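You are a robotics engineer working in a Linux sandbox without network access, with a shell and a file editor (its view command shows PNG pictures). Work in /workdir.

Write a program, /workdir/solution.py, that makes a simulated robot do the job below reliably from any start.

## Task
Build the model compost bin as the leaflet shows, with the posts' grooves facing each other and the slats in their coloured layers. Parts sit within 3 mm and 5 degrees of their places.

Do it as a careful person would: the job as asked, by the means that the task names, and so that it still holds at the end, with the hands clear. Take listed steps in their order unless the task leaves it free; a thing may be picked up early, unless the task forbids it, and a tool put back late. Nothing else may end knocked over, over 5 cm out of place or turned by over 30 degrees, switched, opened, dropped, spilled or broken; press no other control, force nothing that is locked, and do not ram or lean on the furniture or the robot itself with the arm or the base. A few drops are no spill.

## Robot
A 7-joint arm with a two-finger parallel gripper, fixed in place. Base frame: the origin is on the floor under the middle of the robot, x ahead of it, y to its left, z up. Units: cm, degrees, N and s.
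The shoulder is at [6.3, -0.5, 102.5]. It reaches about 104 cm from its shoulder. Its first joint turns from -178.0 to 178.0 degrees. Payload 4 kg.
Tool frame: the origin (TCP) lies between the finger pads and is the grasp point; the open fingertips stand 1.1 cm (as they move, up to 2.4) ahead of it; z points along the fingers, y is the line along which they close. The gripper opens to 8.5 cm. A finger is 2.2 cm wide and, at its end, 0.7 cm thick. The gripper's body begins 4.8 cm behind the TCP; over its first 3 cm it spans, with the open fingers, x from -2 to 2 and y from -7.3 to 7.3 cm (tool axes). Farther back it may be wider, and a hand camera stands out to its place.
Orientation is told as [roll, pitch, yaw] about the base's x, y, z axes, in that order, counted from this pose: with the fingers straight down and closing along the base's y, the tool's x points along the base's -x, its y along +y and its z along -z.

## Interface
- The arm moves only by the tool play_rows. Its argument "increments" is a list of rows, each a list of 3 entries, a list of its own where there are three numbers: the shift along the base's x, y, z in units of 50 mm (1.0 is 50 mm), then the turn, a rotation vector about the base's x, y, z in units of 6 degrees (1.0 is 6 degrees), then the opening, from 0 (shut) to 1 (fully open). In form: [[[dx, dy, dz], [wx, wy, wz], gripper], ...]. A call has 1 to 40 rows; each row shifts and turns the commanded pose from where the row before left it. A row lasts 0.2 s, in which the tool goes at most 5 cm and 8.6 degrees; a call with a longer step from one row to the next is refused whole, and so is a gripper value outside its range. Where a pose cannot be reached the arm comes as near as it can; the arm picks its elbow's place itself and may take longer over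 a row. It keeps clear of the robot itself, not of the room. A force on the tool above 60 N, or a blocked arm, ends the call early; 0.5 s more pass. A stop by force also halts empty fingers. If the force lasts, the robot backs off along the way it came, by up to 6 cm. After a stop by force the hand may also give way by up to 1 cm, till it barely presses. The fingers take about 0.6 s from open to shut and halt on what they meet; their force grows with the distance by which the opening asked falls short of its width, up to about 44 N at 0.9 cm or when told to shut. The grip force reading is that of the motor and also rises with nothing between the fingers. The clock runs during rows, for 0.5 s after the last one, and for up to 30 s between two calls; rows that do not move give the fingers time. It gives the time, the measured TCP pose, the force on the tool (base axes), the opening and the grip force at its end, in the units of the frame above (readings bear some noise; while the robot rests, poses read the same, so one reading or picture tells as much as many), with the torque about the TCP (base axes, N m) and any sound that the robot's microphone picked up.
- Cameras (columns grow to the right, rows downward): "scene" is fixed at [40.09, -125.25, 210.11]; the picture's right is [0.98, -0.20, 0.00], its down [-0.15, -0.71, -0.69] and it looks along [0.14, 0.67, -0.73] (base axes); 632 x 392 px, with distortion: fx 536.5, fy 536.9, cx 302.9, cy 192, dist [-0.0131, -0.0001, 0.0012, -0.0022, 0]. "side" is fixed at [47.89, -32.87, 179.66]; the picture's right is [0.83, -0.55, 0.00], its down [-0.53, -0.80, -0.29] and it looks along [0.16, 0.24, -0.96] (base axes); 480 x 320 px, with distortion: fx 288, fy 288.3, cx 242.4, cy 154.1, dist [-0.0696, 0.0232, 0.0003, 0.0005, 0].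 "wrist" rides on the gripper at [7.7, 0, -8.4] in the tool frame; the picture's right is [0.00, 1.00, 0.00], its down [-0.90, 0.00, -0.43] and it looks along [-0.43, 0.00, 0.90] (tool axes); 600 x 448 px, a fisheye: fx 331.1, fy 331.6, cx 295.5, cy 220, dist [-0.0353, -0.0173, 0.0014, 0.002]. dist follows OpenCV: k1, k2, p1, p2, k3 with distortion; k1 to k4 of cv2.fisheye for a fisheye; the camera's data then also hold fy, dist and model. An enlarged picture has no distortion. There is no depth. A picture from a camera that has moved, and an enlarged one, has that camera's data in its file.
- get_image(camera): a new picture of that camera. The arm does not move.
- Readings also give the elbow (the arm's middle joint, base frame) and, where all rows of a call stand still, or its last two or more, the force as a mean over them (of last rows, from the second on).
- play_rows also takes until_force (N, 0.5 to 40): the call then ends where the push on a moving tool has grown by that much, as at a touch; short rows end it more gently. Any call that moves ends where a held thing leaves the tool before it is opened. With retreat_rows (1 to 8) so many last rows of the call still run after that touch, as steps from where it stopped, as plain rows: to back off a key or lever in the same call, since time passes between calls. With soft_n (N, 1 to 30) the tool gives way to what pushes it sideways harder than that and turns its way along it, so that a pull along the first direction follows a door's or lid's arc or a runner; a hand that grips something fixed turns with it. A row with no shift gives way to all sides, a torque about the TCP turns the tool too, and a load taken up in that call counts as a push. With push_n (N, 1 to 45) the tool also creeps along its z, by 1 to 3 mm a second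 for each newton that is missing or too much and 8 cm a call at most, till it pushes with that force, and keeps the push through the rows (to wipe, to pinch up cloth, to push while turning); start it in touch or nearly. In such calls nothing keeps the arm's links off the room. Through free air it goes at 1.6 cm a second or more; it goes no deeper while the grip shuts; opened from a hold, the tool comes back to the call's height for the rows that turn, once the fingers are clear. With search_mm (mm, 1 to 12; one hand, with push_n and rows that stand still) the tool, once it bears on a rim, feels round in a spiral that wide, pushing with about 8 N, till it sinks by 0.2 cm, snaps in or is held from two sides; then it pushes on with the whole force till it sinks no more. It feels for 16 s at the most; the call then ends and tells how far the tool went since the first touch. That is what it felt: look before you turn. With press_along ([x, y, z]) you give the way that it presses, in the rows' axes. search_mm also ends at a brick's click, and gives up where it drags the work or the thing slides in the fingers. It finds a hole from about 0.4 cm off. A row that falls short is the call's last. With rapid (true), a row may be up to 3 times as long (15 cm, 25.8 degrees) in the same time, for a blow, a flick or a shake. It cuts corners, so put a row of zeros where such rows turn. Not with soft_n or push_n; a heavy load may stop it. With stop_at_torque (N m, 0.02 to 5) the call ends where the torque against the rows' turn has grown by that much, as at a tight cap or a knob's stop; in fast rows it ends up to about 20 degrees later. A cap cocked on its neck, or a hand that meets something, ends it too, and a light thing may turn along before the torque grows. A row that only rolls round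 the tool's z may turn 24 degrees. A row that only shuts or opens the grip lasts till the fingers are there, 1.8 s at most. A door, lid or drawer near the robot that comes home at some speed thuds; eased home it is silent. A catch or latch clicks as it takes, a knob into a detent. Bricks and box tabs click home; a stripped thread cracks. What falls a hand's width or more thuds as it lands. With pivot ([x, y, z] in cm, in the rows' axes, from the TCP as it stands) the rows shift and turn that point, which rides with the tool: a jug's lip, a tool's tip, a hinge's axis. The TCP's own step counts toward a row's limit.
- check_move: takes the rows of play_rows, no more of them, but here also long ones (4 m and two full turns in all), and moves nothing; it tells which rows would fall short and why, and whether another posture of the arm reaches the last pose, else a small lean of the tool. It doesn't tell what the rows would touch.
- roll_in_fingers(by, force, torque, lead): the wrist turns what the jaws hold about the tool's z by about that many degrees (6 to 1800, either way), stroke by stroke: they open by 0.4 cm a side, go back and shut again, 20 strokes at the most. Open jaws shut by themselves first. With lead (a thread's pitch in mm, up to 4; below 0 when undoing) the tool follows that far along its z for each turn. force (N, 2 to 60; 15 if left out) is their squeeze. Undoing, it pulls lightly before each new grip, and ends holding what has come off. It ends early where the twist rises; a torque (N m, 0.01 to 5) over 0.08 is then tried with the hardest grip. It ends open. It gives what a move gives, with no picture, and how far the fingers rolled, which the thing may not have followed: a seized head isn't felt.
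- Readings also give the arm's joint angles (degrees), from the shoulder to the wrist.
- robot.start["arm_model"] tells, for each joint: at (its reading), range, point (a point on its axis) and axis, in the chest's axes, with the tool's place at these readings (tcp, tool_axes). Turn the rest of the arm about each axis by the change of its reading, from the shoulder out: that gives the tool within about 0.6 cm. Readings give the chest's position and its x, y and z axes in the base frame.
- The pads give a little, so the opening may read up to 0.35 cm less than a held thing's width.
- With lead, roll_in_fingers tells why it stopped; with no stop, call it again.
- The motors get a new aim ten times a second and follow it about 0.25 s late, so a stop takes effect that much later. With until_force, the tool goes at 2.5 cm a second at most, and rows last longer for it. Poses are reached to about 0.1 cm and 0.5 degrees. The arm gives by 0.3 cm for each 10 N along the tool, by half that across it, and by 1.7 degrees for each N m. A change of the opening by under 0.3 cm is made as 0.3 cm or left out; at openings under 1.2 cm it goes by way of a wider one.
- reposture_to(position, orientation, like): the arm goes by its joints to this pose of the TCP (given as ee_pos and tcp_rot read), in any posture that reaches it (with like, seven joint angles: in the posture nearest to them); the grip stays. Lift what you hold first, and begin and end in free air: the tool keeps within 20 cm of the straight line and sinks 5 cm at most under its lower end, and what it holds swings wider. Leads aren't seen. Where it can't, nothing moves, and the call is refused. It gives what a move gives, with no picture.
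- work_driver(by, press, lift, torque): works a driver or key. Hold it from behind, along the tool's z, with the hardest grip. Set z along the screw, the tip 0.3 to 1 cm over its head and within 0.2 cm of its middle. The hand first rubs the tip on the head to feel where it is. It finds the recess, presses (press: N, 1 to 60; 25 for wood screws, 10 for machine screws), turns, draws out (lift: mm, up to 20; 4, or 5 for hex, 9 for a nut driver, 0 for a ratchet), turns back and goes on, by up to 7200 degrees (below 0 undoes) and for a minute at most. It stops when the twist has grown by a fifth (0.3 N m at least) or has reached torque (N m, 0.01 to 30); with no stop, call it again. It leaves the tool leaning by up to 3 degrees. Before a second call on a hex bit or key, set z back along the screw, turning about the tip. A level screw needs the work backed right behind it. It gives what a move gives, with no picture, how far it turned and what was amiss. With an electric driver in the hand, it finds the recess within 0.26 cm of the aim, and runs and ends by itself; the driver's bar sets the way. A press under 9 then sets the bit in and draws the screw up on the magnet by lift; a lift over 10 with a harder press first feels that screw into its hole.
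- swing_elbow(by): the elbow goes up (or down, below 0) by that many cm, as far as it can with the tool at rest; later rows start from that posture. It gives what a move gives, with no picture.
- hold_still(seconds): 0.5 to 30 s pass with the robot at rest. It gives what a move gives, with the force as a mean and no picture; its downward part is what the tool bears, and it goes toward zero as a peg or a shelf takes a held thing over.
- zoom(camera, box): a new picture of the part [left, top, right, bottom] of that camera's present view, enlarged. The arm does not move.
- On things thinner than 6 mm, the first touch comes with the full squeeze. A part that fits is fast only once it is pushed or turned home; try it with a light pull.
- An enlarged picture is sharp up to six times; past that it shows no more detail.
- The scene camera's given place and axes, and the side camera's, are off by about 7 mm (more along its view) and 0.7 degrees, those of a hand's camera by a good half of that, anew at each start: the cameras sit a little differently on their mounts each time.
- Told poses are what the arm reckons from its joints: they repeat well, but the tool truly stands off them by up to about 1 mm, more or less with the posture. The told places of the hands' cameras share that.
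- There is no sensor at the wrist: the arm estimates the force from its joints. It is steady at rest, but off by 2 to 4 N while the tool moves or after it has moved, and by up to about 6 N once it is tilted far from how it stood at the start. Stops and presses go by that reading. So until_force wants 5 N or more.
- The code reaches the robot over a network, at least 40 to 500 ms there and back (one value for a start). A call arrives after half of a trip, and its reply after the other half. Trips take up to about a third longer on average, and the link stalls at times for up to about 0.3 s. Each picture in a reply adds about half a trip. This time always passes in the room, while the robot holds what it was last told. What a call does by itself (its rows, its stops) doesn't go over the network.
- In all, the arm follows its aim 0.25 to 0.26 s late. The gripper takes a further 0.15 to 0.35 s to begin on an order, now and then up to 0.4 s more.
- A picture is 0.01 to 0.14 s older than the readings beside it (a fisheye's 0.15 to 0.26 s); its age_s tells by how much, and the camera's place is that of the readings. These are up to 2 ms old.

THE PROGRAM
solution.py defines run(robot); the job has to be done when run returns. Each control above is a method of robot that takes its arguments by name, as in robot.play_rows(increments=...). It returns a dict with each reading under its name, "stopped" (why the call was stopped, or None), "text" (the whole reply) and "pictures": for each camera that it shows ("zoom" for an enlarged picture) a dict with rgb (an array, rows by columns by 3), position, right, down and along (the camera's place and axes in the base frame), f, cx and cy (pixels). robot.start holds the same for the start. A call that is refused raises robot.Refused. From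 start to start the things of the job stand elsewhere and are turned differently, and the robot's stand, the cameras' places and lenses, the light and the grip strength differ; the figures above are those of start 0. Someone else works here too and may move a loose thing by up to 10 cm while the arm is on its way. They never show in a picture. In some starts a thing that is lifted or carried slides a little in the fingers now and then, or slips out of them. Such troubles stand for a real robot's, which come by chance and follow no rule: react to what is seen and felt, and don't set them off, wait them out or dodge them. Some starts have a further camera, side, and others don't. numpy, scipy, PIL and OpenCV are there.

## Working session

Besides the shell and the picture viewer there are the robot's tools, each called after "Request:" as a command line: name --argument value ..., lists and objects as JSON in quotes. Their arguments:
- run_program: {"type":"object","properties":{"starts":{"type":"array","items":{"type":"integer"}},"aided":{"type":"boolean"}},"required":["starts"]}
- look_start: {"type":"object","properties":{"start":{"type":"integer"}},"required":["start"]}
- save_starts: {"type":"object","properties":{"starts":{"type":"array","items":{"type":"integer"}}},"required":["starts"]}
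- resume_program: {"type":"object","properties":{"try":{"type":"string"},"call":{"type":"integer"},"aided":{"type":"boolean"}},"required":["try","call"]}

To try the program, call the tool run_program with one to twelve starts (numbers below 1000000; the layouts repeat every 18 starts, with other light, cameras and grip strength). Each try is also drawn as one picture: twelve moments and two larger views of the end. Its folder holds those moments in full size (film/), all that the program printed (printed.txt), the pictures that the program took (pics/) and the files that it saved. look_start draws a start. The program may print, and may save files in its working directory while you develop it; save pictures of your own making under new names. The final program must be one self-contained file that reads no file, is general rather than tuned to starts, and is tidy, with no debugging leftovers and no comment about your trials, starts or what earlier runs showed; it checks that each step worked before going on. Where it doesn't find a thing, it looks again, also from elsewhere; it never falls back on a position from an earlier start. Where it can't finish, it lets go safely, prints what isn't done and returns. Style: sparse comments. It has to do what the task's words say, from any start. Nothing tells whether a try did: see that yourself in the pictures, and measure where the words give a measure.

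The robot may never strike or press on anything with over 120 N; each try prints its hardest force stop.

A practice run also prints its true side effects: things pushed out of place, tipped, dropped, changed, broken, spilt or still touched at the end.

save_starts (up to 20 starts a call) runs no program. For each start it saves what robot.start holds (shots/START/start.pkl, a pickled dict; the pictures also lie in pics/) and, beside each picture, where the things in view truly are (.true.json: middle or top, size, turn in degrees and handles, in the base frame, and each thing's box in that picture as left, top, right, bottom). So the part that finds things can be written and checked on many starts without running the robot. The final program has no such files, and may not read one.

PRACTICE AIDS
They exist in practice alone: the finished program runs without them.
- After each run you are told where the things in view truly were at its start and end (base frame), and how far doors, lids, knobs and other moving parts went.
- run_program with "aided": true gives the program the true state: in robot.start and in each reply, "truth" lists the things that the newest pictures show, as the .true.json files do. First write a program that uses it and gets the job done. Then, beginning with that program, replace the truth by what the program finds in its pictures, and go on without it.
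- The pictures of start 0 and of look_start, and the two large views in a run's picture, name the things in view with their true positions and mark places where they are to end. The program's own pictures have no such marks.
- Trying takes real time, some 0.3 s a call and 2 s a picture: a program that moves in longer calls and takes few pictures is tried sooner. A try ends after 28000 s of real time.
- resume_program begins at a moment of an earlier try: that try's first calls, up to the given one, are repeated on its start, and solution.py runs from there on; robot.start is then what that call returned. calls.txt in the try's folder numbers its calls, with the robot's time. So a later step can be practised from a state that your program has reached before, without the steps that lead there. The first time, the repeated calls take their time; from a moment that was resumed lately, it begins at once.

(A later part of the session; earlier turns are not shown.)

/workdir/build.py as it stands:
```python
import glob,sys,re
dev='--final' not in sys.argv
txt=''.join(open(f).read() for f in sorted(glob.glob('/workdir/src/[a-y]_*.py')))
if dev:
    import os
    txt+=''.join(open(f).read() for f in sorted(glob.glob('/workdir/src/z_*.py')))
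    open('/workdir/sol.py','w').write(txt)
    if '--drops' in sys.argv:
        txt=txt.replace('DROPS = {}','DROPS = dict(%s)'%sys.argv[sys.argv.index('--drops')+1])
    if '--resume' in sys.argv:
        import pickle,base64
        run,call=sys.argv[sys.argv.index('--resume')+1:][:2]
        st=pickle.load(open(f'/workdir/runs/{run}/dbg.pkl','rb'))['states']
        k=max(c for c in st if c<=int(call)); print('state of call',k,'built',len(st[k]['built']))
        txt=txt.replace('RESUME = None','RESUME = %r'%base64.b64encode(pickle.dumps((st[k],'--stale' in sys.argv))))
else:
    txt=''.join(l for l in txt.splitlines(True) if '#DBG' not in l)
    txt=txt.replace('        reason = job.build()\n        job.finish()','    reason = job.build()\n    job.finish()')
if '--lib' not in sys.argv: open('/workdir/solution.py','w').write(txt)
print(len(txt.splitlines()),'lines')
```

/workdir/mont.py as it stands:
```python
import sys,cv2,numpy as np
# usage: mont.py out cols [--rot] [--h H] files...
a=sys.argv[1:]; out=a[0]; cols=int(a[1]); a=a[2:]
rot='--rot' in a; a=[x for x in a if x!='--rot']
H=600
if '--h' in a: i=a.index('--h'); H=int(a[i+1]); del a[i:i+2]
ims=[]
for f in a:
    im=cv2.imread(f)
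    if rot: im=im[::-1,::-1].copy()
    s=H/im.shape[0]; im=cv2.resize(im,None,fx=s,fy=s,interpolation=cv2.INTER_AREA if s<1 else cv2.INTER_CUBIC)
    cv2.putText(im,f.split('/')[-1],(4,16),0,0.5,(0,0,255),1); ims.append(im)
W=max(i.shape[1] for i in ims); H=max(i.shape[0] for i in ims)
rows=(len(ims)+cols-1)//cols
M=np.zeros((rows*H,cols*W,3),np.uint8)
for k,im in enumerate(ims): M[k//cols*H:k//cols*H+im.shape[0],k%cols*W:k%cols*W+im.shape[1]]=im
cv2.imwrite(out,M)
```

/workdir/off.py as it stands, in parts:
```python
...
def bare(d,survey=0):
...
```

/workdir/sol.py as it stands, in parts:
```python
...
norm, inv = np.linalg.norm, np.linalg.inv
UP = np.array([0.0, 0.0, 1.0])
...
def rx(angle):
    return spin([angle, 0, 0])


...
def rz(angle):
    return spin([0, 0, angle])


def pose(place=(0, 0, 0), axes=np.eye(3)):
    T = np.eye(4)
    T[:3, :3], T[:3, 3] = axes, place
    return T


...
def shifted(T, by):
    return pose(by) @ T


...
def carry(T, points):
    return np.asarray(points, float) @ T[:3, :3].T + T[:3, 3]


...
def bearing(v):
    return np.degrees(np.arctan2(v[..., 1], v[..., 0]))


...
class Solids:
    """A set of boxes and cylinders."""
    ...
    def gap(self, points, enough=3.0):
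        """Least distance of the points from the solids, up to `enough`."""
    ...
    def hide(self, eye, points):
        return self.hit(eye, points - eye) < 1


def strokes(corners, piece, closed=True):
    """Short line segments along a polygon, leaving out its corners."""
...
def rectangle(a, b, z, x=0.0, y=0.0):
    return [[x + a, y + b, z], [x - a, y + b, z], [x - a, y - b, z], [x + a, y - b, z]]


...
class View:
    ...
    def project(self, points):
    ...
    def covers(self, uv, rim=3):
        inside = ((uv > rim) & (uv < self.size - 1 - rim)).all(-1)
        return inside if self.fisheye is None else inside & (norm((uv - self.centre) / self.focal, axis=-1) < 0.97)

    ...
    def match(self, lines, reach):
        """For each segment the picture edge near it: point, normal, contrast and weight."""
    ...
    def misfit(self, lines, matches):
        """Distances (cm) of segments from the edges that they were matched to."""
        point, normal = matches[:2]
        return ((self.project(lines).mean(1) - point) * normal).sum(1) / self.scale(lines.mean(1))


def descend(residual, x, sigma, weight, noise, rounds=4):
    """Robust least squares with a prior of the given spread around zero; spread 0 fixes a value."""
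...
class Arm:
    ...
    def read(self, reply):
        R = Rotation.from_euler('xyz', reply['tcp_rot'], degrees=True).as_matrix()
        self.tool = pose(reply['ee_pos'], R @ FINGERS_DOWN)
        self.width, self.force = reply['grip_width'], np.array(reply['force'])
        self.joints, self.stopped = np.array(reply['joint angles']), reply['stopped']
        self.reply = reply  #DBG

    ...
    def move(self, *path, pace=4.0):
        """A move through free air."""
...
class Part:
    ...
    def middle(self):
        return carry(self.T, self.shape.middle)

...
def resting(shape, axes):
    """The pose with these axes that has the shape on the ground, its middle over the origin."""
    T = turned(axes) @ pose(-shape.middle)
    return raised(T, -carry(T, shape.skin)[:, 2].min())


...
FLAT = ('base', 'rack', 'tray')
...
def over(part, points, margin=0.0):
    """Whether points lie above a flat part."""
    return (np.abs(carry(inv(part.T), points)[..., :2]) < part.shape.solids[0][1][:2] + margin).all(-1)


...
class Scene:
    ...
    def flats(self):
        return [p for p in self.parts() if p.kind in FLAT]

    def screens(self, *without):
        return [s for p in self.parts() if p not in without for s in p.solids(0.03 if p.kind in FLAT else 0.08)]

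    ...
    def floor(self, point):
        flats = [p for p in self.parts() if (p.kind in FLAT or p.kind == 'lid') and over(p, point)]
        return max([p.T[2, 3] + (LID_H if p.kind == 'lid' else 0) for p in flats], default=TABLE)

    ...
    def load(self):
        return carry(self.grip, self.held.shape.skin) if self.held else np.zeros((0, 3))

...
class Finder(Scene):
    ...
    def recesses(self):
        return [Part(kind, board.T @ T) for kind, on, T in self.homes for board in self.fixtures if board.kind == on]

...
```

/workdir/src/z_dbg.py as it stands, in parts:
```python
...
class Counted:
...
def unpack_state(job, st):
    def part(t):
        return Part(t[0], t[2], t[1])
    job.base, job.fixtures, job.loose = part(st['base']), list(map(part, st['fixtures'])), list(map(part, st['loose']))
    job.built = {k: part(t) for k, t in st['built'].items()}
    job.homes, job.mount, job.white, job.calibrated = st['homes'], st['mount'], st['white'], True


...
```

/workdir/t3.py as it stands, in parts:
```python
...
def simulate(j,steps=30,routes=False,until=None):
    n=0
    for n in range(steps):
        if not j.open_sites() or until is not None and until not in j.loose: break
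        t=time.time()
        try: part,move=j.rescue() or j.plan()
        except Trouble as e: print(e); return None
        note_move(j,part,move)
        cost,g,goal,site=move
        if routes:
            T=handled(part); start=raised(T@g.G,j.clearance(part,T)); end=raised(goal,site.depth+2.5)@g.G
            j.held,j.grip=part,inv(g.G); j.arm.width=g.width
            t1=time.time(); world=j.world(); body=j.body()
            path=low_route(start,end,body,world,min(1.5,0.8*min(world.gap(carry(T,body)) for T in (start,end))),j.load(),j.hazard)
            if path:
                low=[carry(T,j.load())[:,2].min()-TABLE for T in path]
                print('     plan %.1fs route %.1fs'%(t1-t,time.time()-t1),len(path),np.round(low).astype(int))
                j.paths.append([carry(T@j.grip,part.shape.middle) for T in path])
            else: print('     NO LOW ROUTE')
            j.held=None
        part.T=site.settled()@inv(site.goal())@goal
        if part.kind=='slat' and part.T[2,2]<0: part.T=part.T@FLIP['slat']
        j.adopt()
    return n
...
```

```bash
cd /workdir && python - <<'EOF'
s=open('t3.py').read()
s=s.replace("""        cost,g,goal,site=move
""","""        if isinstance(move,Drag):
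            part.T=shifted(part.T,move.shift); continue
        cost,g,goal,site=move
""")
open('t3.py','w').write(s)
EOF
cat > t7.py <<'EOF'
# plan on from the last saved state of a run
from t3 import *
sol.log=lambda *a: None if 'adopted' in a[0] else print(*a)
for run in sys.argv[1:]:
    d=load(run); j=bare(d); st=d['states'][max(d['states'])]
    unpack_state(j,st); j.rescues=0
    for p in j.fixtures: p.T=p.T.copy(); p.T[2,3]=75.2
    fallen=[p for p in j.loose if p.kind=='slat' and (not p.upright or not any(over(f,p.middle) for f in j.fixtures if f.kind=='rack'))]
    for p in fallen:
        if not p.upright: p.T=shifted(resting(p.shape,rz(bearing(p.T[:3,0]))@rx(90)),[*p.middle[:2],j.floor(p.middle)])
    print('#',run,[(p.name,p.middle) for p in fallen]); t=time.time()
    simulate(j,8,until=fallen[0] if fallen else None); print(time.time()-t)
EOF
python t7.py 017_start8 017_start11 017_start13
```

```text
# 017_start8 [('yellow slat', array([64.84, -2.64, 74.3 ]))]
== drag yellow slat [64.84 -2.64 74.3 ] [4.6  3.86 0.  ] lean 10 heading -135 [65.13 -2.35 77.15] t 0 real 7 call 0
== rest z90 [67.98 34.73] yellow slat [69.44  1.21 74.3 ] z90 cost 20.8 leans 60 -30 w 3.2 [-2.02  1.97  1.6 ] t 0 real 7 call 0
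== ('slat', 3, 2) yellow slat [67.99 36.33 80.8 ] z90 cost 4.7 leans 65 -25 w 0.6 [-0.6  -0.   -0.49] t 0 real 8 call 0
7.4966771602630615
# 017_start11 [('brown slat', array([71.51, -5.75, 75.53]))]
== ('slat', 2, 0) brown slat [71.51 -5.75 75.53] z1 cost 12.8 leans 1 0 w 0.6 [-3.    0.    4.87] t 0 real 14 call 0
6.042550086975098
# 017_start13 [('brown slat', array([67.44, 15.19, 75.5 ]))]
== rest z90 [ 50.36 -26.6 ] brown slat [67.44 15.19 75.5 ] z90 cost 45.5 leans 0 0 w 3.2 [0.   2.18 1.6 ] t 0 real 25 call 0
== rest z90 [68.45 14.46] brown slat [ 49.56 -25.22  75.5 ] z90 cost 33.3 leans 65 -25 w 3.2 [ 2.11 -1.83  1.6 ] t 0 real 35 call 0
== rest z0 [68.45 16.06] brown slat [68.45 16.06 80.76] z90 cost 14.4 leans -25 65 w 0.6 [ 2.29 -0.    3.3 ] t 0 real 41 call 0
== ('slat', 3, 0) brown slat [68.45 16.06 76.01] z0 cost 1.0 leans 15 15 w 0.6 [-1.37  0.    4.07] t 0 real 43 call 0
29.13325834274292
```

```bash
cd /workdir && (timeout 560 python t4.py 017_start8 slat 30 1 > /tmp/a.txt 2>&1 & timeout 560 python t4.py 017_start11 slat 30 2 > /tmp/b.txt 2>&1; wait); grep -h "^#\|drag\|cannot" /tmp/a.txt /tmp/b.txt | cut -c1-150
```

```text
# 0 stage 3 built 12 [-9.31 18.04] heading -53 steps 2 OK 8s
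# 1 stage 2 built 8 [-3.76  9.32] heading -50 steps 2 OK 10s
# 2 stage 4 built 17 [-6.51 19.46] heading -101 steps 2 OK 1s
# 3 stage 3 built 13 [-5.48 27.4 ] heading -13 steps 2 OK 7s
# 4 stage 4 built 14 [ 7.   35.64] heading 113 steps 2 OK 1s
# 5 stage 4 built 16 [-6.19 18.46] heading -34 steps 2 OK 1s
# 6 stage 3 built 10 [-7.   14.36] heading 161 steps 3 OK 19s
# 7 stage 3 built 11 [-8.31 15.62] heading 129 steps 2 OK 10s
# 8 stage 3 built 12 [-2.43 -6.36] heading 100 steps 2 OK 8s
# 9 stage 2 built 8 [-17.38  31.08] heading -112 steps 2 OK 19s
# 10 stage 4 built 17 [-8.77 22.87] heading 50 steps 2 OK 1s
# 11 stage 4 built 17 [ 1.75 19.14] heading -89 steps 2 OK 1s
# 12 stage 3 built 10 [-9.28 19.17] heading -19 steps 2 OK 12s
# 13 stage 2 built 8 [-2.09 18.5 ] heading -93 steps 3 OK 39s
      == drag brown slat [49.6  18.76 75.72] [-1.88 -0.68  0.  ] lean 0 heading -0 [49.6  18.76 78.42]
# 14 stage 4 built 17 [-1.36 28.17] heading 119 steps 2 OK 1s
# 15 stage 3 built 10 [-3.59 22.35] heading 81 steps 2 OK 10s
# 16 stage 4 built 17 [ 1.42 24.44] heading -57 steps 2 OK 1s
# 17 stage 4 built 15 [ 6.82 31.51] heading 114 steps 2 OK 1s
# 18 stage 4 built 14 [ 0.88 31.06] heading -41 steps 2 OK 1s
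# 19 stage 2 built 8 [-5.38  8.36] heading -25 steps 3 OK 23s
# 20 stage 2 built 6 [15.86  6.42] heading -128 steps 3 OK 14s
# 21 stage 3 built 12 [-6.37 19.19] heading -156 steps 2 OK 8s
# 22 stage 4 built 17 [8.31 5.22] heading 10 steps 3 OK 4s
# 23 stage 4 built 14 [ 3.94 34.68] heading 29 steps 3 OK 4s
# 24 stage 4 built 15 [ 7.49 41.24] heading -152 steps 3 OK 3s
# 25 stage 4 built 14 [-0.44 28.  ] heading -105 steps 3 OK 4s
# 26 stage 2 built 6 [3.6  3.09] heading 171 steps 4 OK 23s
      == drag brown slat [55.29  3.36 76.64] [2. 0. 0.] lean 0 heading 60 [57.27  3.05 79.34]
# 27 stage 3 built 10 [-16.11   2.11] heading -116 steps 4 OK 43s
      == drag green slat [35.58  2.38 74.3 ] [ 1.04 -5.91  0.  ] lean 20 heading 120 [35.99  1.67 77.23]
# 28 stage 2 built 7 [6.23 0.16] heading 142 steps 3 OK 17s
# 29 stage 3 built 12 [ 6.92 32.45] heading 116 steps 2 OK 8s
# 0 stage 4 built 15 [10.79 30.31] heading -158 steps 3 OK 3s
# 1 stage 2 built 6 [-1.87  5.36] heading -139 steps 4 OK 42s
# 2 stage 2 built 9 [-9.31 15.75] heading -143 steps 2 OK 22s
# 3 stage 2 built 6 [8.57 1.01] heading -20 steps 5 OK 59s
# 4 stage 3 built 10 [ 4.16 22.38] heading 88 steps 3 OK 44s
      == drag green slat [65.   18.24 75.64] [ 7.52 -2.74  0.  ] lean 0 heading -90 [65.   18.24 78.34]
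# 5 stage 4 built 15 [ 9.16 23.52] heading 32 steps 3 OK 3s
# 6 stage 2 built 6 [0.96 2.8 ] heading 151 steps 5 OK 54s
# 7 stage 2 built 7 [-5.2  2.4] heading 65 steps 4 OK 52s
# 8 stage 4 built 16 [-14.78  24.76] heading 131 steps 2 OK 1s
# 9 stage 3 built 12 [-8.04 21.77] heading -59 steps 2 OK 13s
# 10 stage 3 built 11 [-9.53 24.78] heading 177 steps 2 OK 13s
# 11 stage 2 built 6 [-3.25  6.98] heading 85 steps 3 OK 30s
# 12 stage 2 built 6 [-8.19  0.67] heading 174 steps 4 OK 42s
# 13 stage 2 built 8 [-14.28  19.43] heading -138 steps 2 OK 18s
# 14 stage 2 built 8 [-7.83 -0.51] heading 163 steps 3 OK 33s
# 15 stage 3 built 10 [-13.49  -3.25] heading 91 steps 3 OK 39s
      == drag green slat [47.34 -7.39 74.3 ] [-3.76  1.37  0.  ] lean 0 heading -0 [47.34 -7.39 77.  ]
# 16 stage 4 built 15 [ 0.1 26.5] heading -1 steps 3 OK 3s
# 17 stage 4 built 16 [-8.98 28.83] heading -64 steps 2 OK 1s
# 18 stage 4 built 16 [-11.74  39.65] heading 149 steps 2 OK 1s
# 19 stage 4 built 17 [-2.76 18.23] heading 108 steps 2 OK 1s
# 20 stage 2 built 6 [3.46 4.23] heading -72 steps 3 OK 29s
```

```bash
cd /workdir && python build.py --resume 017_start8 779 --stale && tail -5 runs/017_start8/calls.txt | cut -c1-150; sed -n 760,768p runs/017_start8/calls.txt | cut -c1-150
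```

```text
state of call 779 built 16
2173 lines
779 1777.8 s zoom
780 1786.0 s play_rows
781 1790.3 s play_rows
782 1792.1 s play_rows
783 1794.9 s play_rows
760 1738.1 s play_rows
761 1738.4 s zoom
762 1742.0 s play_rows
763 1743.6 s play_rows
764 1743.9 s zoom
765 1752.7 s play_rows
766 1757.0 s play_rows
767 1758.6 s play_rows
768 1761.0 s play_rows
```

Request:
resume_program --try "017_start8" --call 779 --aided true

```text
start 8: the program ran to its end; ended at 2478 s after 318 calls; force stops 0; side effects: none; picture: runs/018_start8/film.png
truly, at the start (base frame, cm): compost bin base middle [51.7, 0.2, 75.1], turned 9.0 degrees; brown slat middle [62.9, 20.6, 76.0], turned -90.0 degrees; brown slat middle [67.9, 20.6, 76.0], turned -90.0 degrees; brown slat middle [42.9, 20.8, 76.0], turned -90.0 degrees; brown slat middle [47.9, 20.7, 76.0], turned -90.0 degrees; green slat middle [48.0, 36.4, 76.0], turned -90.0 degrees; green slat middle [53.0, 36.4, 76.0], turned -90.0 degrees; green slat middle [58.0, 36.3, 76.0], turned -90.0 degrees; green slat middle [57.9, 20.6, 76.0], turned -90.0 degrees; yellow slat middle [43.0, 36.5, 76.0], turned -90.0 degrees; yellow slat middle [68.0, 36.3, 76.0], turned -90.0 degrees; yellow slat middle [52.9, 20.7, 76.0], turned -90.0 degrees; yellow slat middle [63.0, 36.3, 76.0], turned -90.0 degrees; grooved post middle [42.9, -17.0, 79.9], turned -2.0 degrees; grooved post middle [42.7, -23.8, 79.9], turned -92.0 degrees; grooved post middle [42.4, -30.6, 79.9], turned 178.0 degrees
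truly, at the end (base frame, cm): compost bin base middle [51.7, 0.2, 75.1], turned 9.0 degrees; brown slat middle [44.8, -0.9, 77.8], turned -81.0 degrees; brown slat middle [58.7, 1.3, 77.8], turned 99.0 degrees; brown slat middle [50.6, 7.1, 77.8], turned -171.0 degrees; brown slat middle [52.9, -6.7, 77.8], turned -171.0 degrees; green slat middle [50.6, 7.1, 81.0], turned 9.0 degrees; green slat middle [52.9, -6.7, 81.0], turned 9.0 degrees; green slat middle [44.8, -0.9, 81.0], turned 99.0 degrees; green slat middle [58.7, 1.3, 81.0], turned -80.0 degrees; yellow slat middle [58.6, 1.3, 84.2], turned 99.0 degrees; yellow slat middle [50.6, 7.1, 84.2], turned -171.0 degrees; yellow slat middle [44.8, -0.9, 84.2], turned 99.0 degrees; yellow slat middle [52.8, -6.7, 84.2], turned -171.0 degrees; grooved post middle [59.8, -5.6, 80.3], turned 99.0 degrees; grooved post middle [43.7, 6.0, 80.3], turned -81.0 degrees; grooved post middle [57.5, 8.2, 80.3], turned -171.0 degrees
built 19 real 846 s waiting 810 sim 2478.2 pics 69
```

```bash
cd /workdir; grep -v "colour \|    h " runs/018_start8/log.txt | cut -c1-220 | head -110
```

```text
  [001] refit base share 0.92 shot 7 [51.7   0.27 76.32] 9.3 moved [ 0.01  0.   -0.02  0.01 -0.1  -0.03]
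   elbow [ 10.5  20.5 -28.3  80.2  11.6  69.8  -9.3]
   elbow [-10.8  17.9  28.6  83.1 -10.4  69.4   9.4]
   elbow [-13.4   2.9  37.  113.8 -15.7  40.3  29.4]
   elbow [-19.8  45.8  36.1  39.1 -24.8 104.1  11.4]
  (refit rack share 1.00) [55.38 28.71 75.4 ] -0.3
  (refit tray share 0.81) [ 54.31 -28.93  75.43] -2.1
  [002] survey ['base', 'brown slat', 'brown slat', 'brown slat', 'brown slat', 'green slat', 'green slat', 'green slat', 'green slat', 'holder', 'lid', 'post', 'post', 'post', 'post', 'rack', 'thermometer', 'tray', 'tub
== drag yellow slat [64.84 -2.64 74.53] [4.6  3.86 0.  ] lean 10 heading -135 [65.13 -2.35 77.38] t 1860.5 real 92 call 48
   elbow [  18.2   54.4   47.4   49.3  -28.2   92.5 -119. ]
  touch [-0.05 -0.07 -0.28  0.07 -0.21  0.22] [-2.  3.  3.]
  dragged [4.6  3.86 0.  ] [ 4.49  3.78 -0.26  0.   -0.28  0.23] [-4.  -0.9  7.3] time_s: 1890.0
ee_pos: [69.62, 1.43, 77.12]
tcp_rot: [-0.2, 9.8, 45.2]
force: [-4.0, -0.9, 7.3]
mean force: [-3.94, -0.83, 7.35]
wrist_torque: [-0.08, -0.64, 0.16]
grip_width: 0.0
finger_force: 33.2
joint angles: [17.7, 69.4, 41.3, 47.6, -31.6, 78.8, -124.1]
elbow: [43.91, 11.39, 116.91]
joints allow a turn about the tool's z of: [60.0, -330.0]
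chest position: [-0.02, 0.01, 102.48]
chest axes: [[1.0, 0.0, 0.0002], [0.0, 1.0, 0.0], [-0.0002, 0.0, 1.0]]
   off [-0.04  0.08 -0.45] [ 0.07  0.07 -0.02] [  17.6   66.9   41.7   46.2  -30.5   82.4 -124.4]
   lump yellow slat [69.44  1.21 75.6 ] shots 15 19 (array([68.82,  0.8 , 76.53]), array([ 0.17, -0.99, -0.02]))
  [003] examine yellow slat share 0.80 shot 19 [70.59  1.06 74.4 ] -80.6 moved [-0.02 -0.    0.4  -0.02  0.18  0.02]
   keep yellow slat 0.80 gap 0.10 [69.01  0.8  74.4 ] [ 0.16 -0.99  0.  ] [0.99 0.16 0.  ] truth - found [-0.01 -0.1  -0.1 ] {'name': 'yellow slat', 'size': [12.7, 0.6, 3.2], 'yaw': -81.0, 'tilt': 90, 'foot_top_z': [74.0
== rest z90 [67.9  38.09] yellow slat [69.01  0.8  74.4 ] z90 cost 19.9 leans 60 -30 w 3.2 [-2.02 -1.97  1.6 ] t 1918.8 real 147 call 69
   elbow [ 46.6  67.4  58.4  54.3   8.4  78.8 -95.2]
  [004] refit yellow slat share 0.89 shot 20 [67.42  0.58 74.37] -80.6 moved [-0.01  0.05 -0.03 -0.01  0.02 -0.07]
  [005] refit yellow slat share 1.00 shot 21 [67.41  0.59 74.38] -80.6 moved [-0.01  0.    0.   -0.16 -0.02  0.02]
  closed 3.19 42.6 [-1.7  0.3  2.2] [-0.04 -0.05 -0.22 -0.21 -0.35 -0.16]
   carry 31 heights 1.8 3.3 4.0
   off [-0.1  -0.03 -0.14] [0.26 0.1  0.13] [ 18.5  59.3 -42.3  65.9  69.7  56.1 105. ]
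   elbow [ 18.9  59.3 -41.9  65.3  69.8  56.6 104.7]
  [006] refit slot share 1.00 shot 22 [67.89 36.34 75.52] 89.8 moved [-0.   -0.16  0.03 -0.   -0.13  0.06]
     tight 0.76 loose 0.76 [-0.18  0.03  0.05 -0.74 -0.35 -1.92]
     truth - prior [-0.1  -0.02  0.15] truth - found [ 0.09 -0.08  0.14] {'size': [12.7, 0.6, 3.2], 'yaw': -27.0, 'tilt': 90, 'foot_top_z': [77.9, 90.7]}
  [007] grip yellow slat share 0.76 shot 23 [72.07 38.08 84.45] -47.6 moved [-0.18  0.03  0.01 -0.81 -0.17 -2.03]
   settled 3 0.049
  lowered to 0.61 (0, 0)
  [008] refit slot share 1.00 shot 24 [67.87 36.34 75.54] 89.8 moved [-0.02  0.01  0.02  0.   -0.12 -0.  ]
     tight 0.72 loose 0.84 [0.04 0.01 0.25 0.03 0.56 0.11]
     truth - prior [ 0.09 -0.11  0.07] truth - found [ 0.03 -0.12 -0.19] {'size': [12.7, 0.6, 3.2], 'yaw': 178.0, 'tilt': 90, 'foot_top_z': [77.9, 90.6]}
  [009] grip yellow slat share 0.84 shot 25 [72.04 37.72 84.15] 179.7 moved [0.04 0.01 0.25 0.03 0.56 0.11]
   settled 1 0.035
  lowered to 0.38 (0, 0)
   lump yellow slat [67.87 36.34 77.  ] shots 25 29 (array([72.19, 35.9 , 76.62]), array([-0.99,  0.06, -0.15]))
   lump yellow slat [72.19 35.9  75.6 ] shots 29 33 (array([72.2 , 35.89, 76.54]), array([-0.98,  0.06, -0.21]))
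  [010] examine yellow slat share 0.91 shot 33 [75.02 37.37 75.14] -3.2 moved [-0.   -0.02  0.16  2.05  0.42 -0.08]
   keep yellow slat 0.91 gap -0.12 [74.93 35.77 75.16] [ 0.99 -0.05 -0.11] [-0.05 -1.    0.01] truth - found [ 0.07 -0.07 -0.16] {'name': 'yellow slat', 'size': [12.7, 0.6, 3.2], 'yaw': 177.0, 'tilt': 90, 'foot_top_z': [
== rest z90 [62.92 34.96] yellow slat [74.93 35.77 75.16] z89 cost 18.7 leans -39 45 w 3.2 [-3.65  1.72  1.6 ] t 2036.2 real 258 call 126
  [011] refit yellow slat share 1.00 shot 34 [75.04 37.4  75.13] -3.3 moved [ 0.02  0.03 -0.01  0.02  0.09 -0.1 ]
  [012] refit yellow slat share 1.00 shot 35 [75.1  37.39 75.15] -3.3 moved [ 0.06 -0.01  0.02  0.01  0.06 -0.04]
  closed 3.19 42.8 [-2.1 -0.4  4.5] [ 0.   -0.08 -0.19  0.2   0.05 -0.25]
   carry 22 heights 3.2 3.9 12.3
   elbow [ 89.7  50.2  56.  107.2 -19.5  10.2 -38.9]
  [013] refit slot share 0.99 shot 36 [62.86 36.3  75.45] 89.6 moved [-0.07 -0.26  0.05 -0.   -0.08 -0.14]
     truth - prior [0.09 0.04 0.11] truth - found [0.01 0.03 0.1 ] {'size': [12.7, 0.6, 3.2], 'yaw': 81.0, 'tilt': 90, 'foot_top_z': [77.9, 90.6]}
  [014] grip yellow slat share 1.00 shot 37 [55.01 34.93 84.27] -39.5 moved [ 0.07 -0.01 -0.   -0.26  0.26 -0.23]
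   settled 1 0.022
  lowered to -0.21 (0, 0)
   elbow [ 13.2  30.9 -28.4  97.1  28.6  32.5 -23.6]
   lump yellow slat [62.86 36.3  77.  ] shots 37 41 (array([62.96, 36.32, 81.36]), array([-0.02,  0.01,  1.  ]))
  [015] examine yellow slat share 0.80 shot 41 [62.88 34.67 80.82] -144.0 moved [-0.05 -0.02 -0.02  0.04 -0.03 -1.04]
   keep yellow slat 0.80 gap -0.60 [62.89 36.27 80.82] [-0. -0.  1.] [0. 1. 0.] truth - found [ 0.11  0.03 -0.12] {'name': 'yellow slat', 'size': [12.7, 0.6, 3.2], 'yaw': 179.0, 'tilt': 90, 'foot_top_z': [74.4, 87.1]}
== ('slat', 3, 2) yellow slat [62.89 36.27 80.82] z90 cost 4.7 leans 65 -25 w 0.6 [ 0.6  -0.   -0.49] t 2119.1 real 340 call 160
   off [ 0.08 -0.13 -0.1 ] [-0.08  0.17  0.03] [-28.2  75.7 -72.9  77.7   4.4  43.4  82.9]
   elbow [-28.1  75.5 -72.9  78.    4.3  43.1  82.7]
  [016] refit yellow slat share 0.96 shot 42 [62.96 34.56 80.81] -126.9 moved [ 0.08 -0.11 -0.01  0.02  0.1  -0.27]
  closed 0.59 41.1 [-0.8  1.1  4.6] [-0.05 -0.    0.03 -0.11  0.07  0.2 ]
   carry 28 heights 1.8 3.4 19.9
   elbow [44.5 28.3 41.  94.4  7.4 62.9 88.4]
  [017] refit post share 1.00 shot 43 [43.66  6.05 74.86] -81.4 moved [ 0.04  0.09  0.12  0.2   0.13 -0.34]
  [018] refit post share 1.00 shot 44 [45.91 -7.9  74.82] 9.2 moved [ 0.11 -0.21  0.08 -0.22  0.11  0.06]
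     tight 0.91 loose 0.92 [-0.1   0.02 -0.07  0.02  0.54 -0.06]
     truth - prior [0.02 0.04 0.12] truth - found [0.13 0.02 0.18] {'size': [12.7, 0.6, 3.2], 'yaw': 99.0, 'tilt': 0, 'foot_top_z': [93.8, 97.0]}
  [019] grip yellow slat share 0.91 shot 45 [51.49  0.04 97.22] 99.0 moved [-0.11  0.02 -0.06  0.01  0.45 -0.06]
   settled 3 0.016
  lowered to 0.04 (0, 0)
  [020] refit yellow slat share 1.00 shot 46 [44.81 -0.96 86.04] 99.3 moved [ 0.06  0.01  0.12  0.05  0.01 -0.02]
  adopted ('slat', 3, 2) 0.14 [ 0.06  0.01  0.12  0.05  0.01 -0.02]
== ('lid',) lid [ 59.38 -34.07  76.85] z0 cost 0.1 leans 0 0 w 4.4 [0.   0.   3.33] t 2181.6 real 421 call 188
   elbow [-12.2  51.   44.8  56.2 -33.6  83.7  46.6]
  [021] refit lid share 0.98 shot 47 [ 59.28 -34.11  75.69] 88.0 moved [-0.1  -0.04  0.04 -0.06  0.01  0.02]
  [022] refit lid share 1.00 shot 48 [ 59.3  -34.08  75.69] 87.9 moved [ 0.02  0.03 -0.    0.12 -0.03 -0.06]
  closed 4.4 42.0 [-0.8 -0.5  1.4] [-0.1  -0.01  0.08  0.17 -0.   -0.2 ]
   carry 14 heights 3.2 4.6 22.9
  [023] refit tube share 0.70 shot 49 [51.64  0.39 74.82] -110.8 moved [-0.05  0.02  0.07  0.18 -0.07  0.03]
     tight 0.53 loose 0.87 [-0.05  0.02  0.43  0.06 -0.04 -3.14]
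  [024] grip lid share 0.87 shot 50 [ 50.49 -17.99  96.97] 102.3 moved [-0.05  0.02  0.43  0.06 -0.04 -3.14]
   carry 13 heights 13.5 17.0 22.6
   off [-0.12  0.06  0.1 ] [-0.02 -0.17  0.34] [ 5.  24.2  6.6 92.8 -3.  63.   8.8]
   settled 2 0.022
  lowered to 0.02 (0, 0)
  [025] refit lid share 0.88 shot 51 [51.72  0.3  85.95] 103.1 moved [ 0.11 -0.07  0.03  0.14 -0.15  3.8 ]
   lump lid [51.72  0.3  77.82] shots 51 54 (array([51.32,  0.07, 84.84]), array([-0.89, -0.38,  0.23]))
  [026] examine lid share 0.71 shot 54 [51.68  0.29 85.9 ] 103.1 moved [   1.21   -1.12    5.55  -22.17   40.03 -173.36]
   keep lid 0.71 gap -1.08 [51.67  0.29 87.1 ] [-0.23  0.97  0.  ] [-0. -0.  1.] 
== ('lid',) lid [51.67  0.29 87.1 ] z0 cost 0.1 leans 0 0 w 4.4 [0.   0.   3.33] t 2254.2 real 522 call 225
  [027] refit lid share 0.90 shot 55 [51.74  0.28 85.89] 103.1 moved [ 0.06 -0.01 -0.02  0.02  0.03 -0.  ]
  closed 4.25 42.4 [-2.5  0.1  2.6] [ 0.   -0.   -0.07 -0.38  0.11 -0.28]
   carry 18 heights 13.6 15.5 19.9
   elbow [ 21.5  43.   32.2  60.3 -21.6  81.8 -89.5]
  [028] refit tube share 0.72 shot 56 [51.67  0.35 74.73] -111.2 moved [ 0.02 -0.04 -0.09  0.   -0.21 -0.4 ]
  [029] grip lid share 0.97 shot 57 [64.31  7.22 94.25] -80.6 moved [-0.04 -0.   -0.    0.16  0.29 -0.32]
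   carry 10 heights 14.0 17.1 19.8
   elbow [ 21.6  26.8  32.   94.  -16.   63.7 -81.6]
   settled 2 0.008
```

```bash
cd /workdir && grep -v "colour \|    h " runs/018_start8/log.txt | cut -c1-220 | tail -n +111; python mont.py view/a.jpg 4 runs/018_start8/f024.jpg runs/018_start8/f025.jpg runs/018_start8/f006.jpg runs/018_start8/f007.jpg
```

```text
  lowered to -0.00 (0, 0)
  [030] refit lid share 0.90 shot 58 [51.6   0.32 85.9 ] -81.1 moved [ 0.01 -0.01 -0.02 -0.11 -0.08 -0.41]
  adopted ('lid',) 0.08 [ 0.01 -0.01 -0.02 -0.11 -0.08 -0.41]
== rest z76 [ 54.77 -39.41] thermometer [ 61.06 -20.81  76.5 ] z76 cost 17.0 leans 6 6 w 0.4 [-2.09  0.   -3.21] t 2311.8 real 616 call 251
   off [-0.04  0.1  -0.18] [-0.19  0.03 -0.25] [-34.5  54.5 -26.3  42.9  16.8  89.4 127.8]
  [031] refit thermometer share 0.83 shot 59 [ 60.2  -18.5   77.13] 110.7 moved [ 0.04 -0.04 -0.01  0.03  0.01 -0.33]
  [032] refit thermometer share 0.90 shot 60 [ 60.22 -18.56  77.06] 110.8 moved [ 0.02 -0.06 -0.07 -0.26 -0.1   0.09]
  closed 0.47 40.0 [-2.6  1.2  2.1] [-0.04 -0.09 -0.11 -0.   -0.   -0.03]
   carry 22 heights 3.2 3.4 10.1
   elbow [ -18.7   63.2   40.5   52.9  -30.7   75.3 -100.4]
     tight 0.93 loose 0.96 [-0.1   0.04 -0.03 -2.03 -1.35  0.28]
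  [033] grip thermometer share 0.93 shot 61 [ 54.83 -39.39  80.26] -159.6 moved [-0.12  0.04  0.05 -2.2  -0.49  0.29]
  lowered to -0.16 (0, 0)
   elbow [-53.4  50.4 -30.   54.8  23.3  79.7  54.8]
   off [-0.08 -0.03  0.14] [-0.07 -0.29  0.24] [-27.2  47.5  22.4  56.9 -16.9  78.1 -57.4]
  [034] thermometer share 0.66 shot 64 [ 54.77 -39.57  77.21] -168.0 moved [-0.11  0.36  0.03  4.57  0.68  2.17]
   keep thermometer 0.66 gap -0.03 [ 56.94 -38.26  76.62] [-0.19 -0.12 -0.98] [-0.83 -0.51  0.22] 
== ('thermometer',) thermometer [ 56.94 -38.26  76.62] z77 cost 4.6 leans 65 -12 w 3.6 [-0.27  0.    2.26] t 2395.2 real 729 call 284
   elbow [-82.1  62.2 -39.3  72.3 -36.6  59.9 112.2]
  [035] refit thermometer share 0.56 shot 65 [ 54.75 -39.66  77.18] -148.6 moved [-0.02 -0.09 -0.03  0.05 -0.08  0.13]
  [036] refit thermometer share 0.66 shot 65 [ 54.78 -39.72  77.14] -147.9 moved [ 0.01 -0.14 -0.07  0.08 -0.14  0.88]
  [037] refit thermometer share 0.92 shot 66 [ 54.81 -39.72  77.08] -148.8 moved [ 0.06 -0.06 -0.1   0.08 -0.13 -0.19]
  closed 3.56 42.7 [-1.9  1.7  2.4] [ 0.06 -0.01 -0.06  0.03  0.2  -0.28]
   carry 28 heights 3.2 4.1 18.4
  [038] refit tube share 0.94 shot 67 [51.83  0.27 74.85] -111.1 moved [ 0.17 -0.07  0.12 -0.04  0.04  0.07]
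     tight 0.41 loose 0.93 [-0.19  0.02 -0.14 -0.32  2.16 -0.1 ]
  [039] grip thermometer share 0.93 shot 68 [51.77  0.33 98.94] -50.8 moved [-0.19  0.02 -0.14 -0.32  2.16 -0.1 ]
   settled 2 0.016
  lowered to 0.27 (0, 0)
   off [ 0.11  0.03 -0.15] [ 0.32 -0.24 -0.  ] [  7.3  23.6   4.2  99.4  12.9  49.  117.7]
  [040] refit thermometer share 0.97 shot 69 [51.74  0.27 89.37] -50.7 moved [-0.02  0.    0.05 -0.19  0.19 -0.03]
  adopted ('thermometer',) 0.07 [-0.02  0.    0.05 -0.19  0.19 -0.03]
```

View /workdir/view/a.jpg

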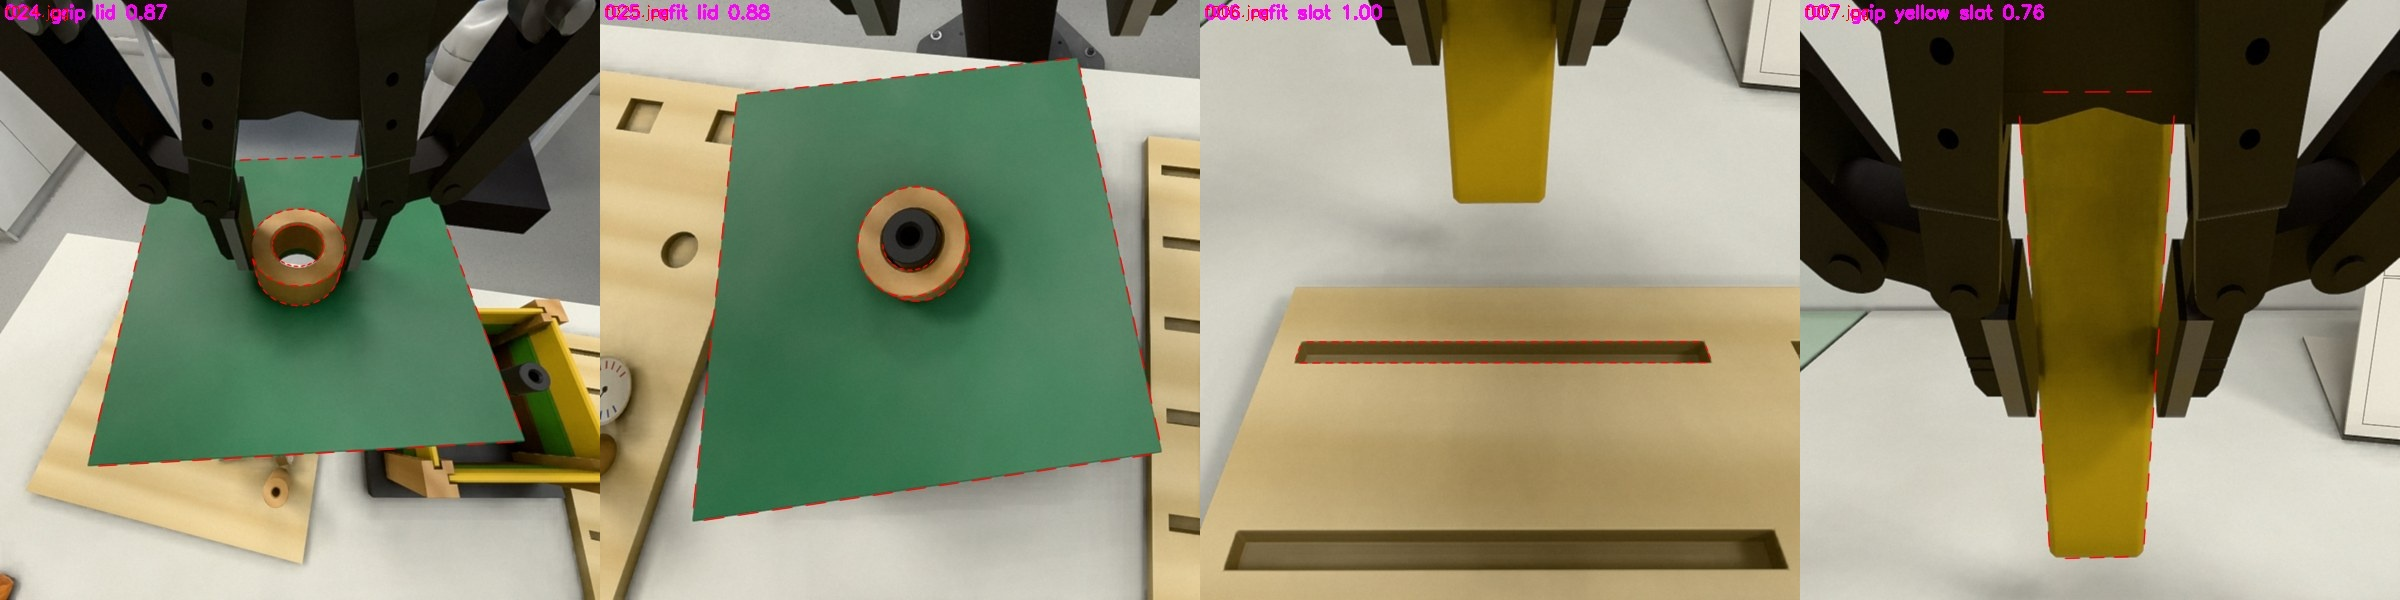

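```bash
cd /workdir && cat > t_slot.py <<'EOF'
from off import *
import sys
def free_fit(views,T,half,others,piece=0.4):
    x=np.zeros(6)
    unit_lines=strokes(rectangle(half[0],half[1],0),piece)
    def lines(x):
        return carry(T@pose(x[:3],rz(x[3])),unit_lines*[1+x[4]/half[0],1+x[5]/half[1],1])
    for w in (0.3,0.2,0.12,0.1):
        L=lines(x); seen=[]
        for v in views:
            uv=v.project(L); ok=v.covers(uv).all(1)&~Solids(v.hand+others).hide(v.eye,L.mean(1))
            if ok.sum()>5: seen.append((v,ok,v.match(L[ok],w)))
        if len(seen)<3: return None
        res=lambda y:np.concatenate([v.misfit(lines(y)[ok],m) for v,ok,m in seen])
        x=descend(res,x,np.array([1,1,1,3,1,1.]),np.concatenate([m[3] for *_,m in seen]),w/4)
    return T[2,3]+x[2],half[0]+x[4],half[1]+x[5],np.median(np.abs(res(x)))
for run in sys.argv[1:]:
    d=load(run)
    st=d['states'][min(d['states'])]
    for L in (d['lumps'] or [])[:6]:
        j=bare(d,L['scene']); j.homes=st['homes']
        views=[d['view'](k) for k in L['shots']]
        things=Solids(j.things(None))
        for r in j.recesses():
            if things.gap(r.skin+UP)>0.8 and norm((r.middle-L['centre'])[:2])<9 and r.kind!='hole':
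                out=free_fit(views,r.T,(6.4,0.35) if r.kind=='slot' else (1.25,1.25),j.screens(*j.flats()),0.4)
                if out: print(run,r.kind,'base z %.2f'%j.base.T[2,3],'prior %.2f'%r.T[2,3],np.round(out,3))
EOF
python t_slot.py 017_start13 017_start4 017_start3 017_start8 017_start10 017_start5 017_start7
```

```text
017_start13 socket base z 76.24 prior 75.44 [75.34  1.33  1.31  0.03]
017_start13 socket base z 76.24 prior 75.47 [75.24  1.29  1.29  0.02]
017_start13 slot base z 76.24 prior 75.42 [75.21  6.47  0.38  0.01]
017_start13 slot base z 76.24 prior 75.42 [75.23  6.5   0.38  0.01]
017_start13 slot base z 76.24 prior 75.42 [75.21  6.39  0.38  0.01]
017_start13 slot base z 76.24 prior 75.42 [75.24  6.46  0.38  0.02]
017_start13 slot base z 76.24 prior 75.42 [75.26  6.4   0.38  0.01]
017_start13 slot base z 76.24 prior 75.42 [75.27  6.45  0.38  0.02]
017_start13 slot base z 76.24 prior 75.42 [75.24  6.46  0.38  0.02]
017_start13 slot base z 76.24 prior 75.42 [75.25  6.46  0.38  0.01]
017_start4 socket base z 76.21 prior 75.46 [75.21  1.28  1.28  0.02]
017_start4 socket base z 76.21 prior 75.45 [75.29  1.33  1.31  0.03]
017_start4 slot base z 76.21 prior 75.44 [75.26  6.44  0.37  0.01]
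017_start4 slot base z 76.21 prior 75.43 [75.26  6.45  0.37  0.01]
017_start4 slot base z 76.21 prior 75.41 [75.23  6.46  0.37  0.01]
017_start4 slot base z 76.21 prior 75.43 [75.21  6.46  0.38  0.01]
017_start3 socket base z 76.24 prior 75.43 [75.36  1.33  1.33  0.05]
017_start3 socket base z 76.24 prior 75.42 [75.24  1.29  1.28  0.02]
017_start3 slot base z 76.24 prior 75.42 [75.27  6.45  0.38  0.01]
017_start3 slot base z 76.24 prior 75.45 [75.25  6.46  0.38  0.01]
017_start3 slot base z 76.24 prior 75.40 [75.38  6.49  0.32  0.02]
017_start3 slot base z 76.24 prior 75.41 [75.29  6.45  0.38  0.01]
017_start3 slot base z 76.24 prior 75.43 [75.29  6.43  0.38  0.06]
017_start3 slot base z 76.24 prior 75.41 [75.18  6.49  0.38  0.01]
017_start3 slot base z 76.24 prior 75.43 [75.19  6.43  0.38  0.05]
017_start3 slot base z 76.24 prior 75.45 [75.21  6.47  0.38  0.01]
017_start3 slot base z 76.24 prior 75.41 [75.24  6.46  0.38  0.01]
017_start3 slot base z 76.24 prior 75.42 [75.24  6.46  0.38  0.01]
017_start3 slot base z 76.24 prior 75.45 [75.25  6.46  0.37  0.01]
017_start3 slot base z 76.24 prior 75.40 [75.25  6.46  0.37  0.01]
017_start8 socket base z 76.34 prior 75.46 [75.28  1.28  1.28  0.01]
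017_start8 socket base z 76.34 prior 75.46 [75.41  1.34  1.31  0.03]
017_start8 slot base z 76.34 prior 75.45 [75.34  6.45  0.37  0.02]
017_start8 slot base z 76.34 prior 75.44 [75.51  6.48  0.44  0.04]
017_start10 socket base z 76.18 prior 75.41 [75.24  1.28  1.27  0.04]
017_start10 socket base z 76.18 prior 75.39 [75.27  1.29  1.28  0.04]
017_start5 socket base z 76.16 prior 75.39 [75.13  1.29  1.29  0.01]
017_start5 socket base z 76.16 prior 75.41 [75.14  1.32  1.31  0.03]
017_start5 slot base z 76.16 prior 75.41 [75.17  6.46  0.37  0.01]
017_start5 slot base z 76.16 prior 75.41 [75.45  6.41  0.47  0.05]
017_start5 slot base z 76.16 prior 75.42 [75.41  6.41  0.46  0.04]
017_start5 slot base z 76.16 prior 75.42 [75.18  6.46  0.37  0.01]
017_start5 slot base z 76.16 prior 75.37 [75.51  6.57  0.44  0.03]
017_start7 socket base z 76.25 prior 75.45 [75.25  1.29  1.29  0.01]
017_start7 slot base z 76.25 prior 75.42 [75.25  6.46  0.38  0.01]
017_start7 slot base z 76.25 prior 75.44 [75.18  6.5   0.39  0.02]
```

```bash
cd /workdir && cat > t_board.py <<'EOF'
import sys; runs=sys.argv[1:]; sys.argv=sys.argv[:1]
from t_slot import *
for run in runs:
    d=load(run); j=bare(d)
    for b,ks in zip([p for p in j.fixtures if p.kind in FLAT],(range(11,15),range(15,19))):
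        views=[d['view'](k) for k in ks]
        print(run,b.kind,'base %.2f'%j.base.T[2,3],np.round(free_fit(views,b.T,(14.9,15.2),j.screens(*j.flats()[1:]),2.0),2))
EOF
python t_board.py 017_start13 017_start4 017_start3 017_start8 017_start10 017_start5 017_start7
```

```text
017_start13 rack base 76.24 [75.32 14.97 15.16  0.02]
017_start13 tray base 76.24 [75.28 14.97 15.15  0.01]
017_start4 rack base 76.21 [75.28 14.98 15.18  0.02]
017_start4 tray base 76.21 [75.33 14.94 15.15  0.01]
017_start3 rack base 76.24 [75.3  14.97 15.18  0.01]
017_start3 tray base 76.24 [75.25 14.97 15.18  0.01]
017_start8 rack base 76.34 [75.36 14.99 15.19  0.02]
017_start8 tray base 76.34 [75.37 15.   15.17  0.03]
017_start10 rack base 76.18 [75.32 14.95 15.15  0.02]
017_start10 tray base 76.18 [75.23 14.99 15.19  0.03]
017_start5 rack base 76.16 [75.15 15.01 15.21  0.02]
017_start5 tray base 76.16 [75.18 14.98 15.18  0.02]
017_start7 rack base 76.25 [75.35 14.95 15.16  0.01]
017_start7 tray base 76.25 [75.28 14.97 15.18  0.01]
```

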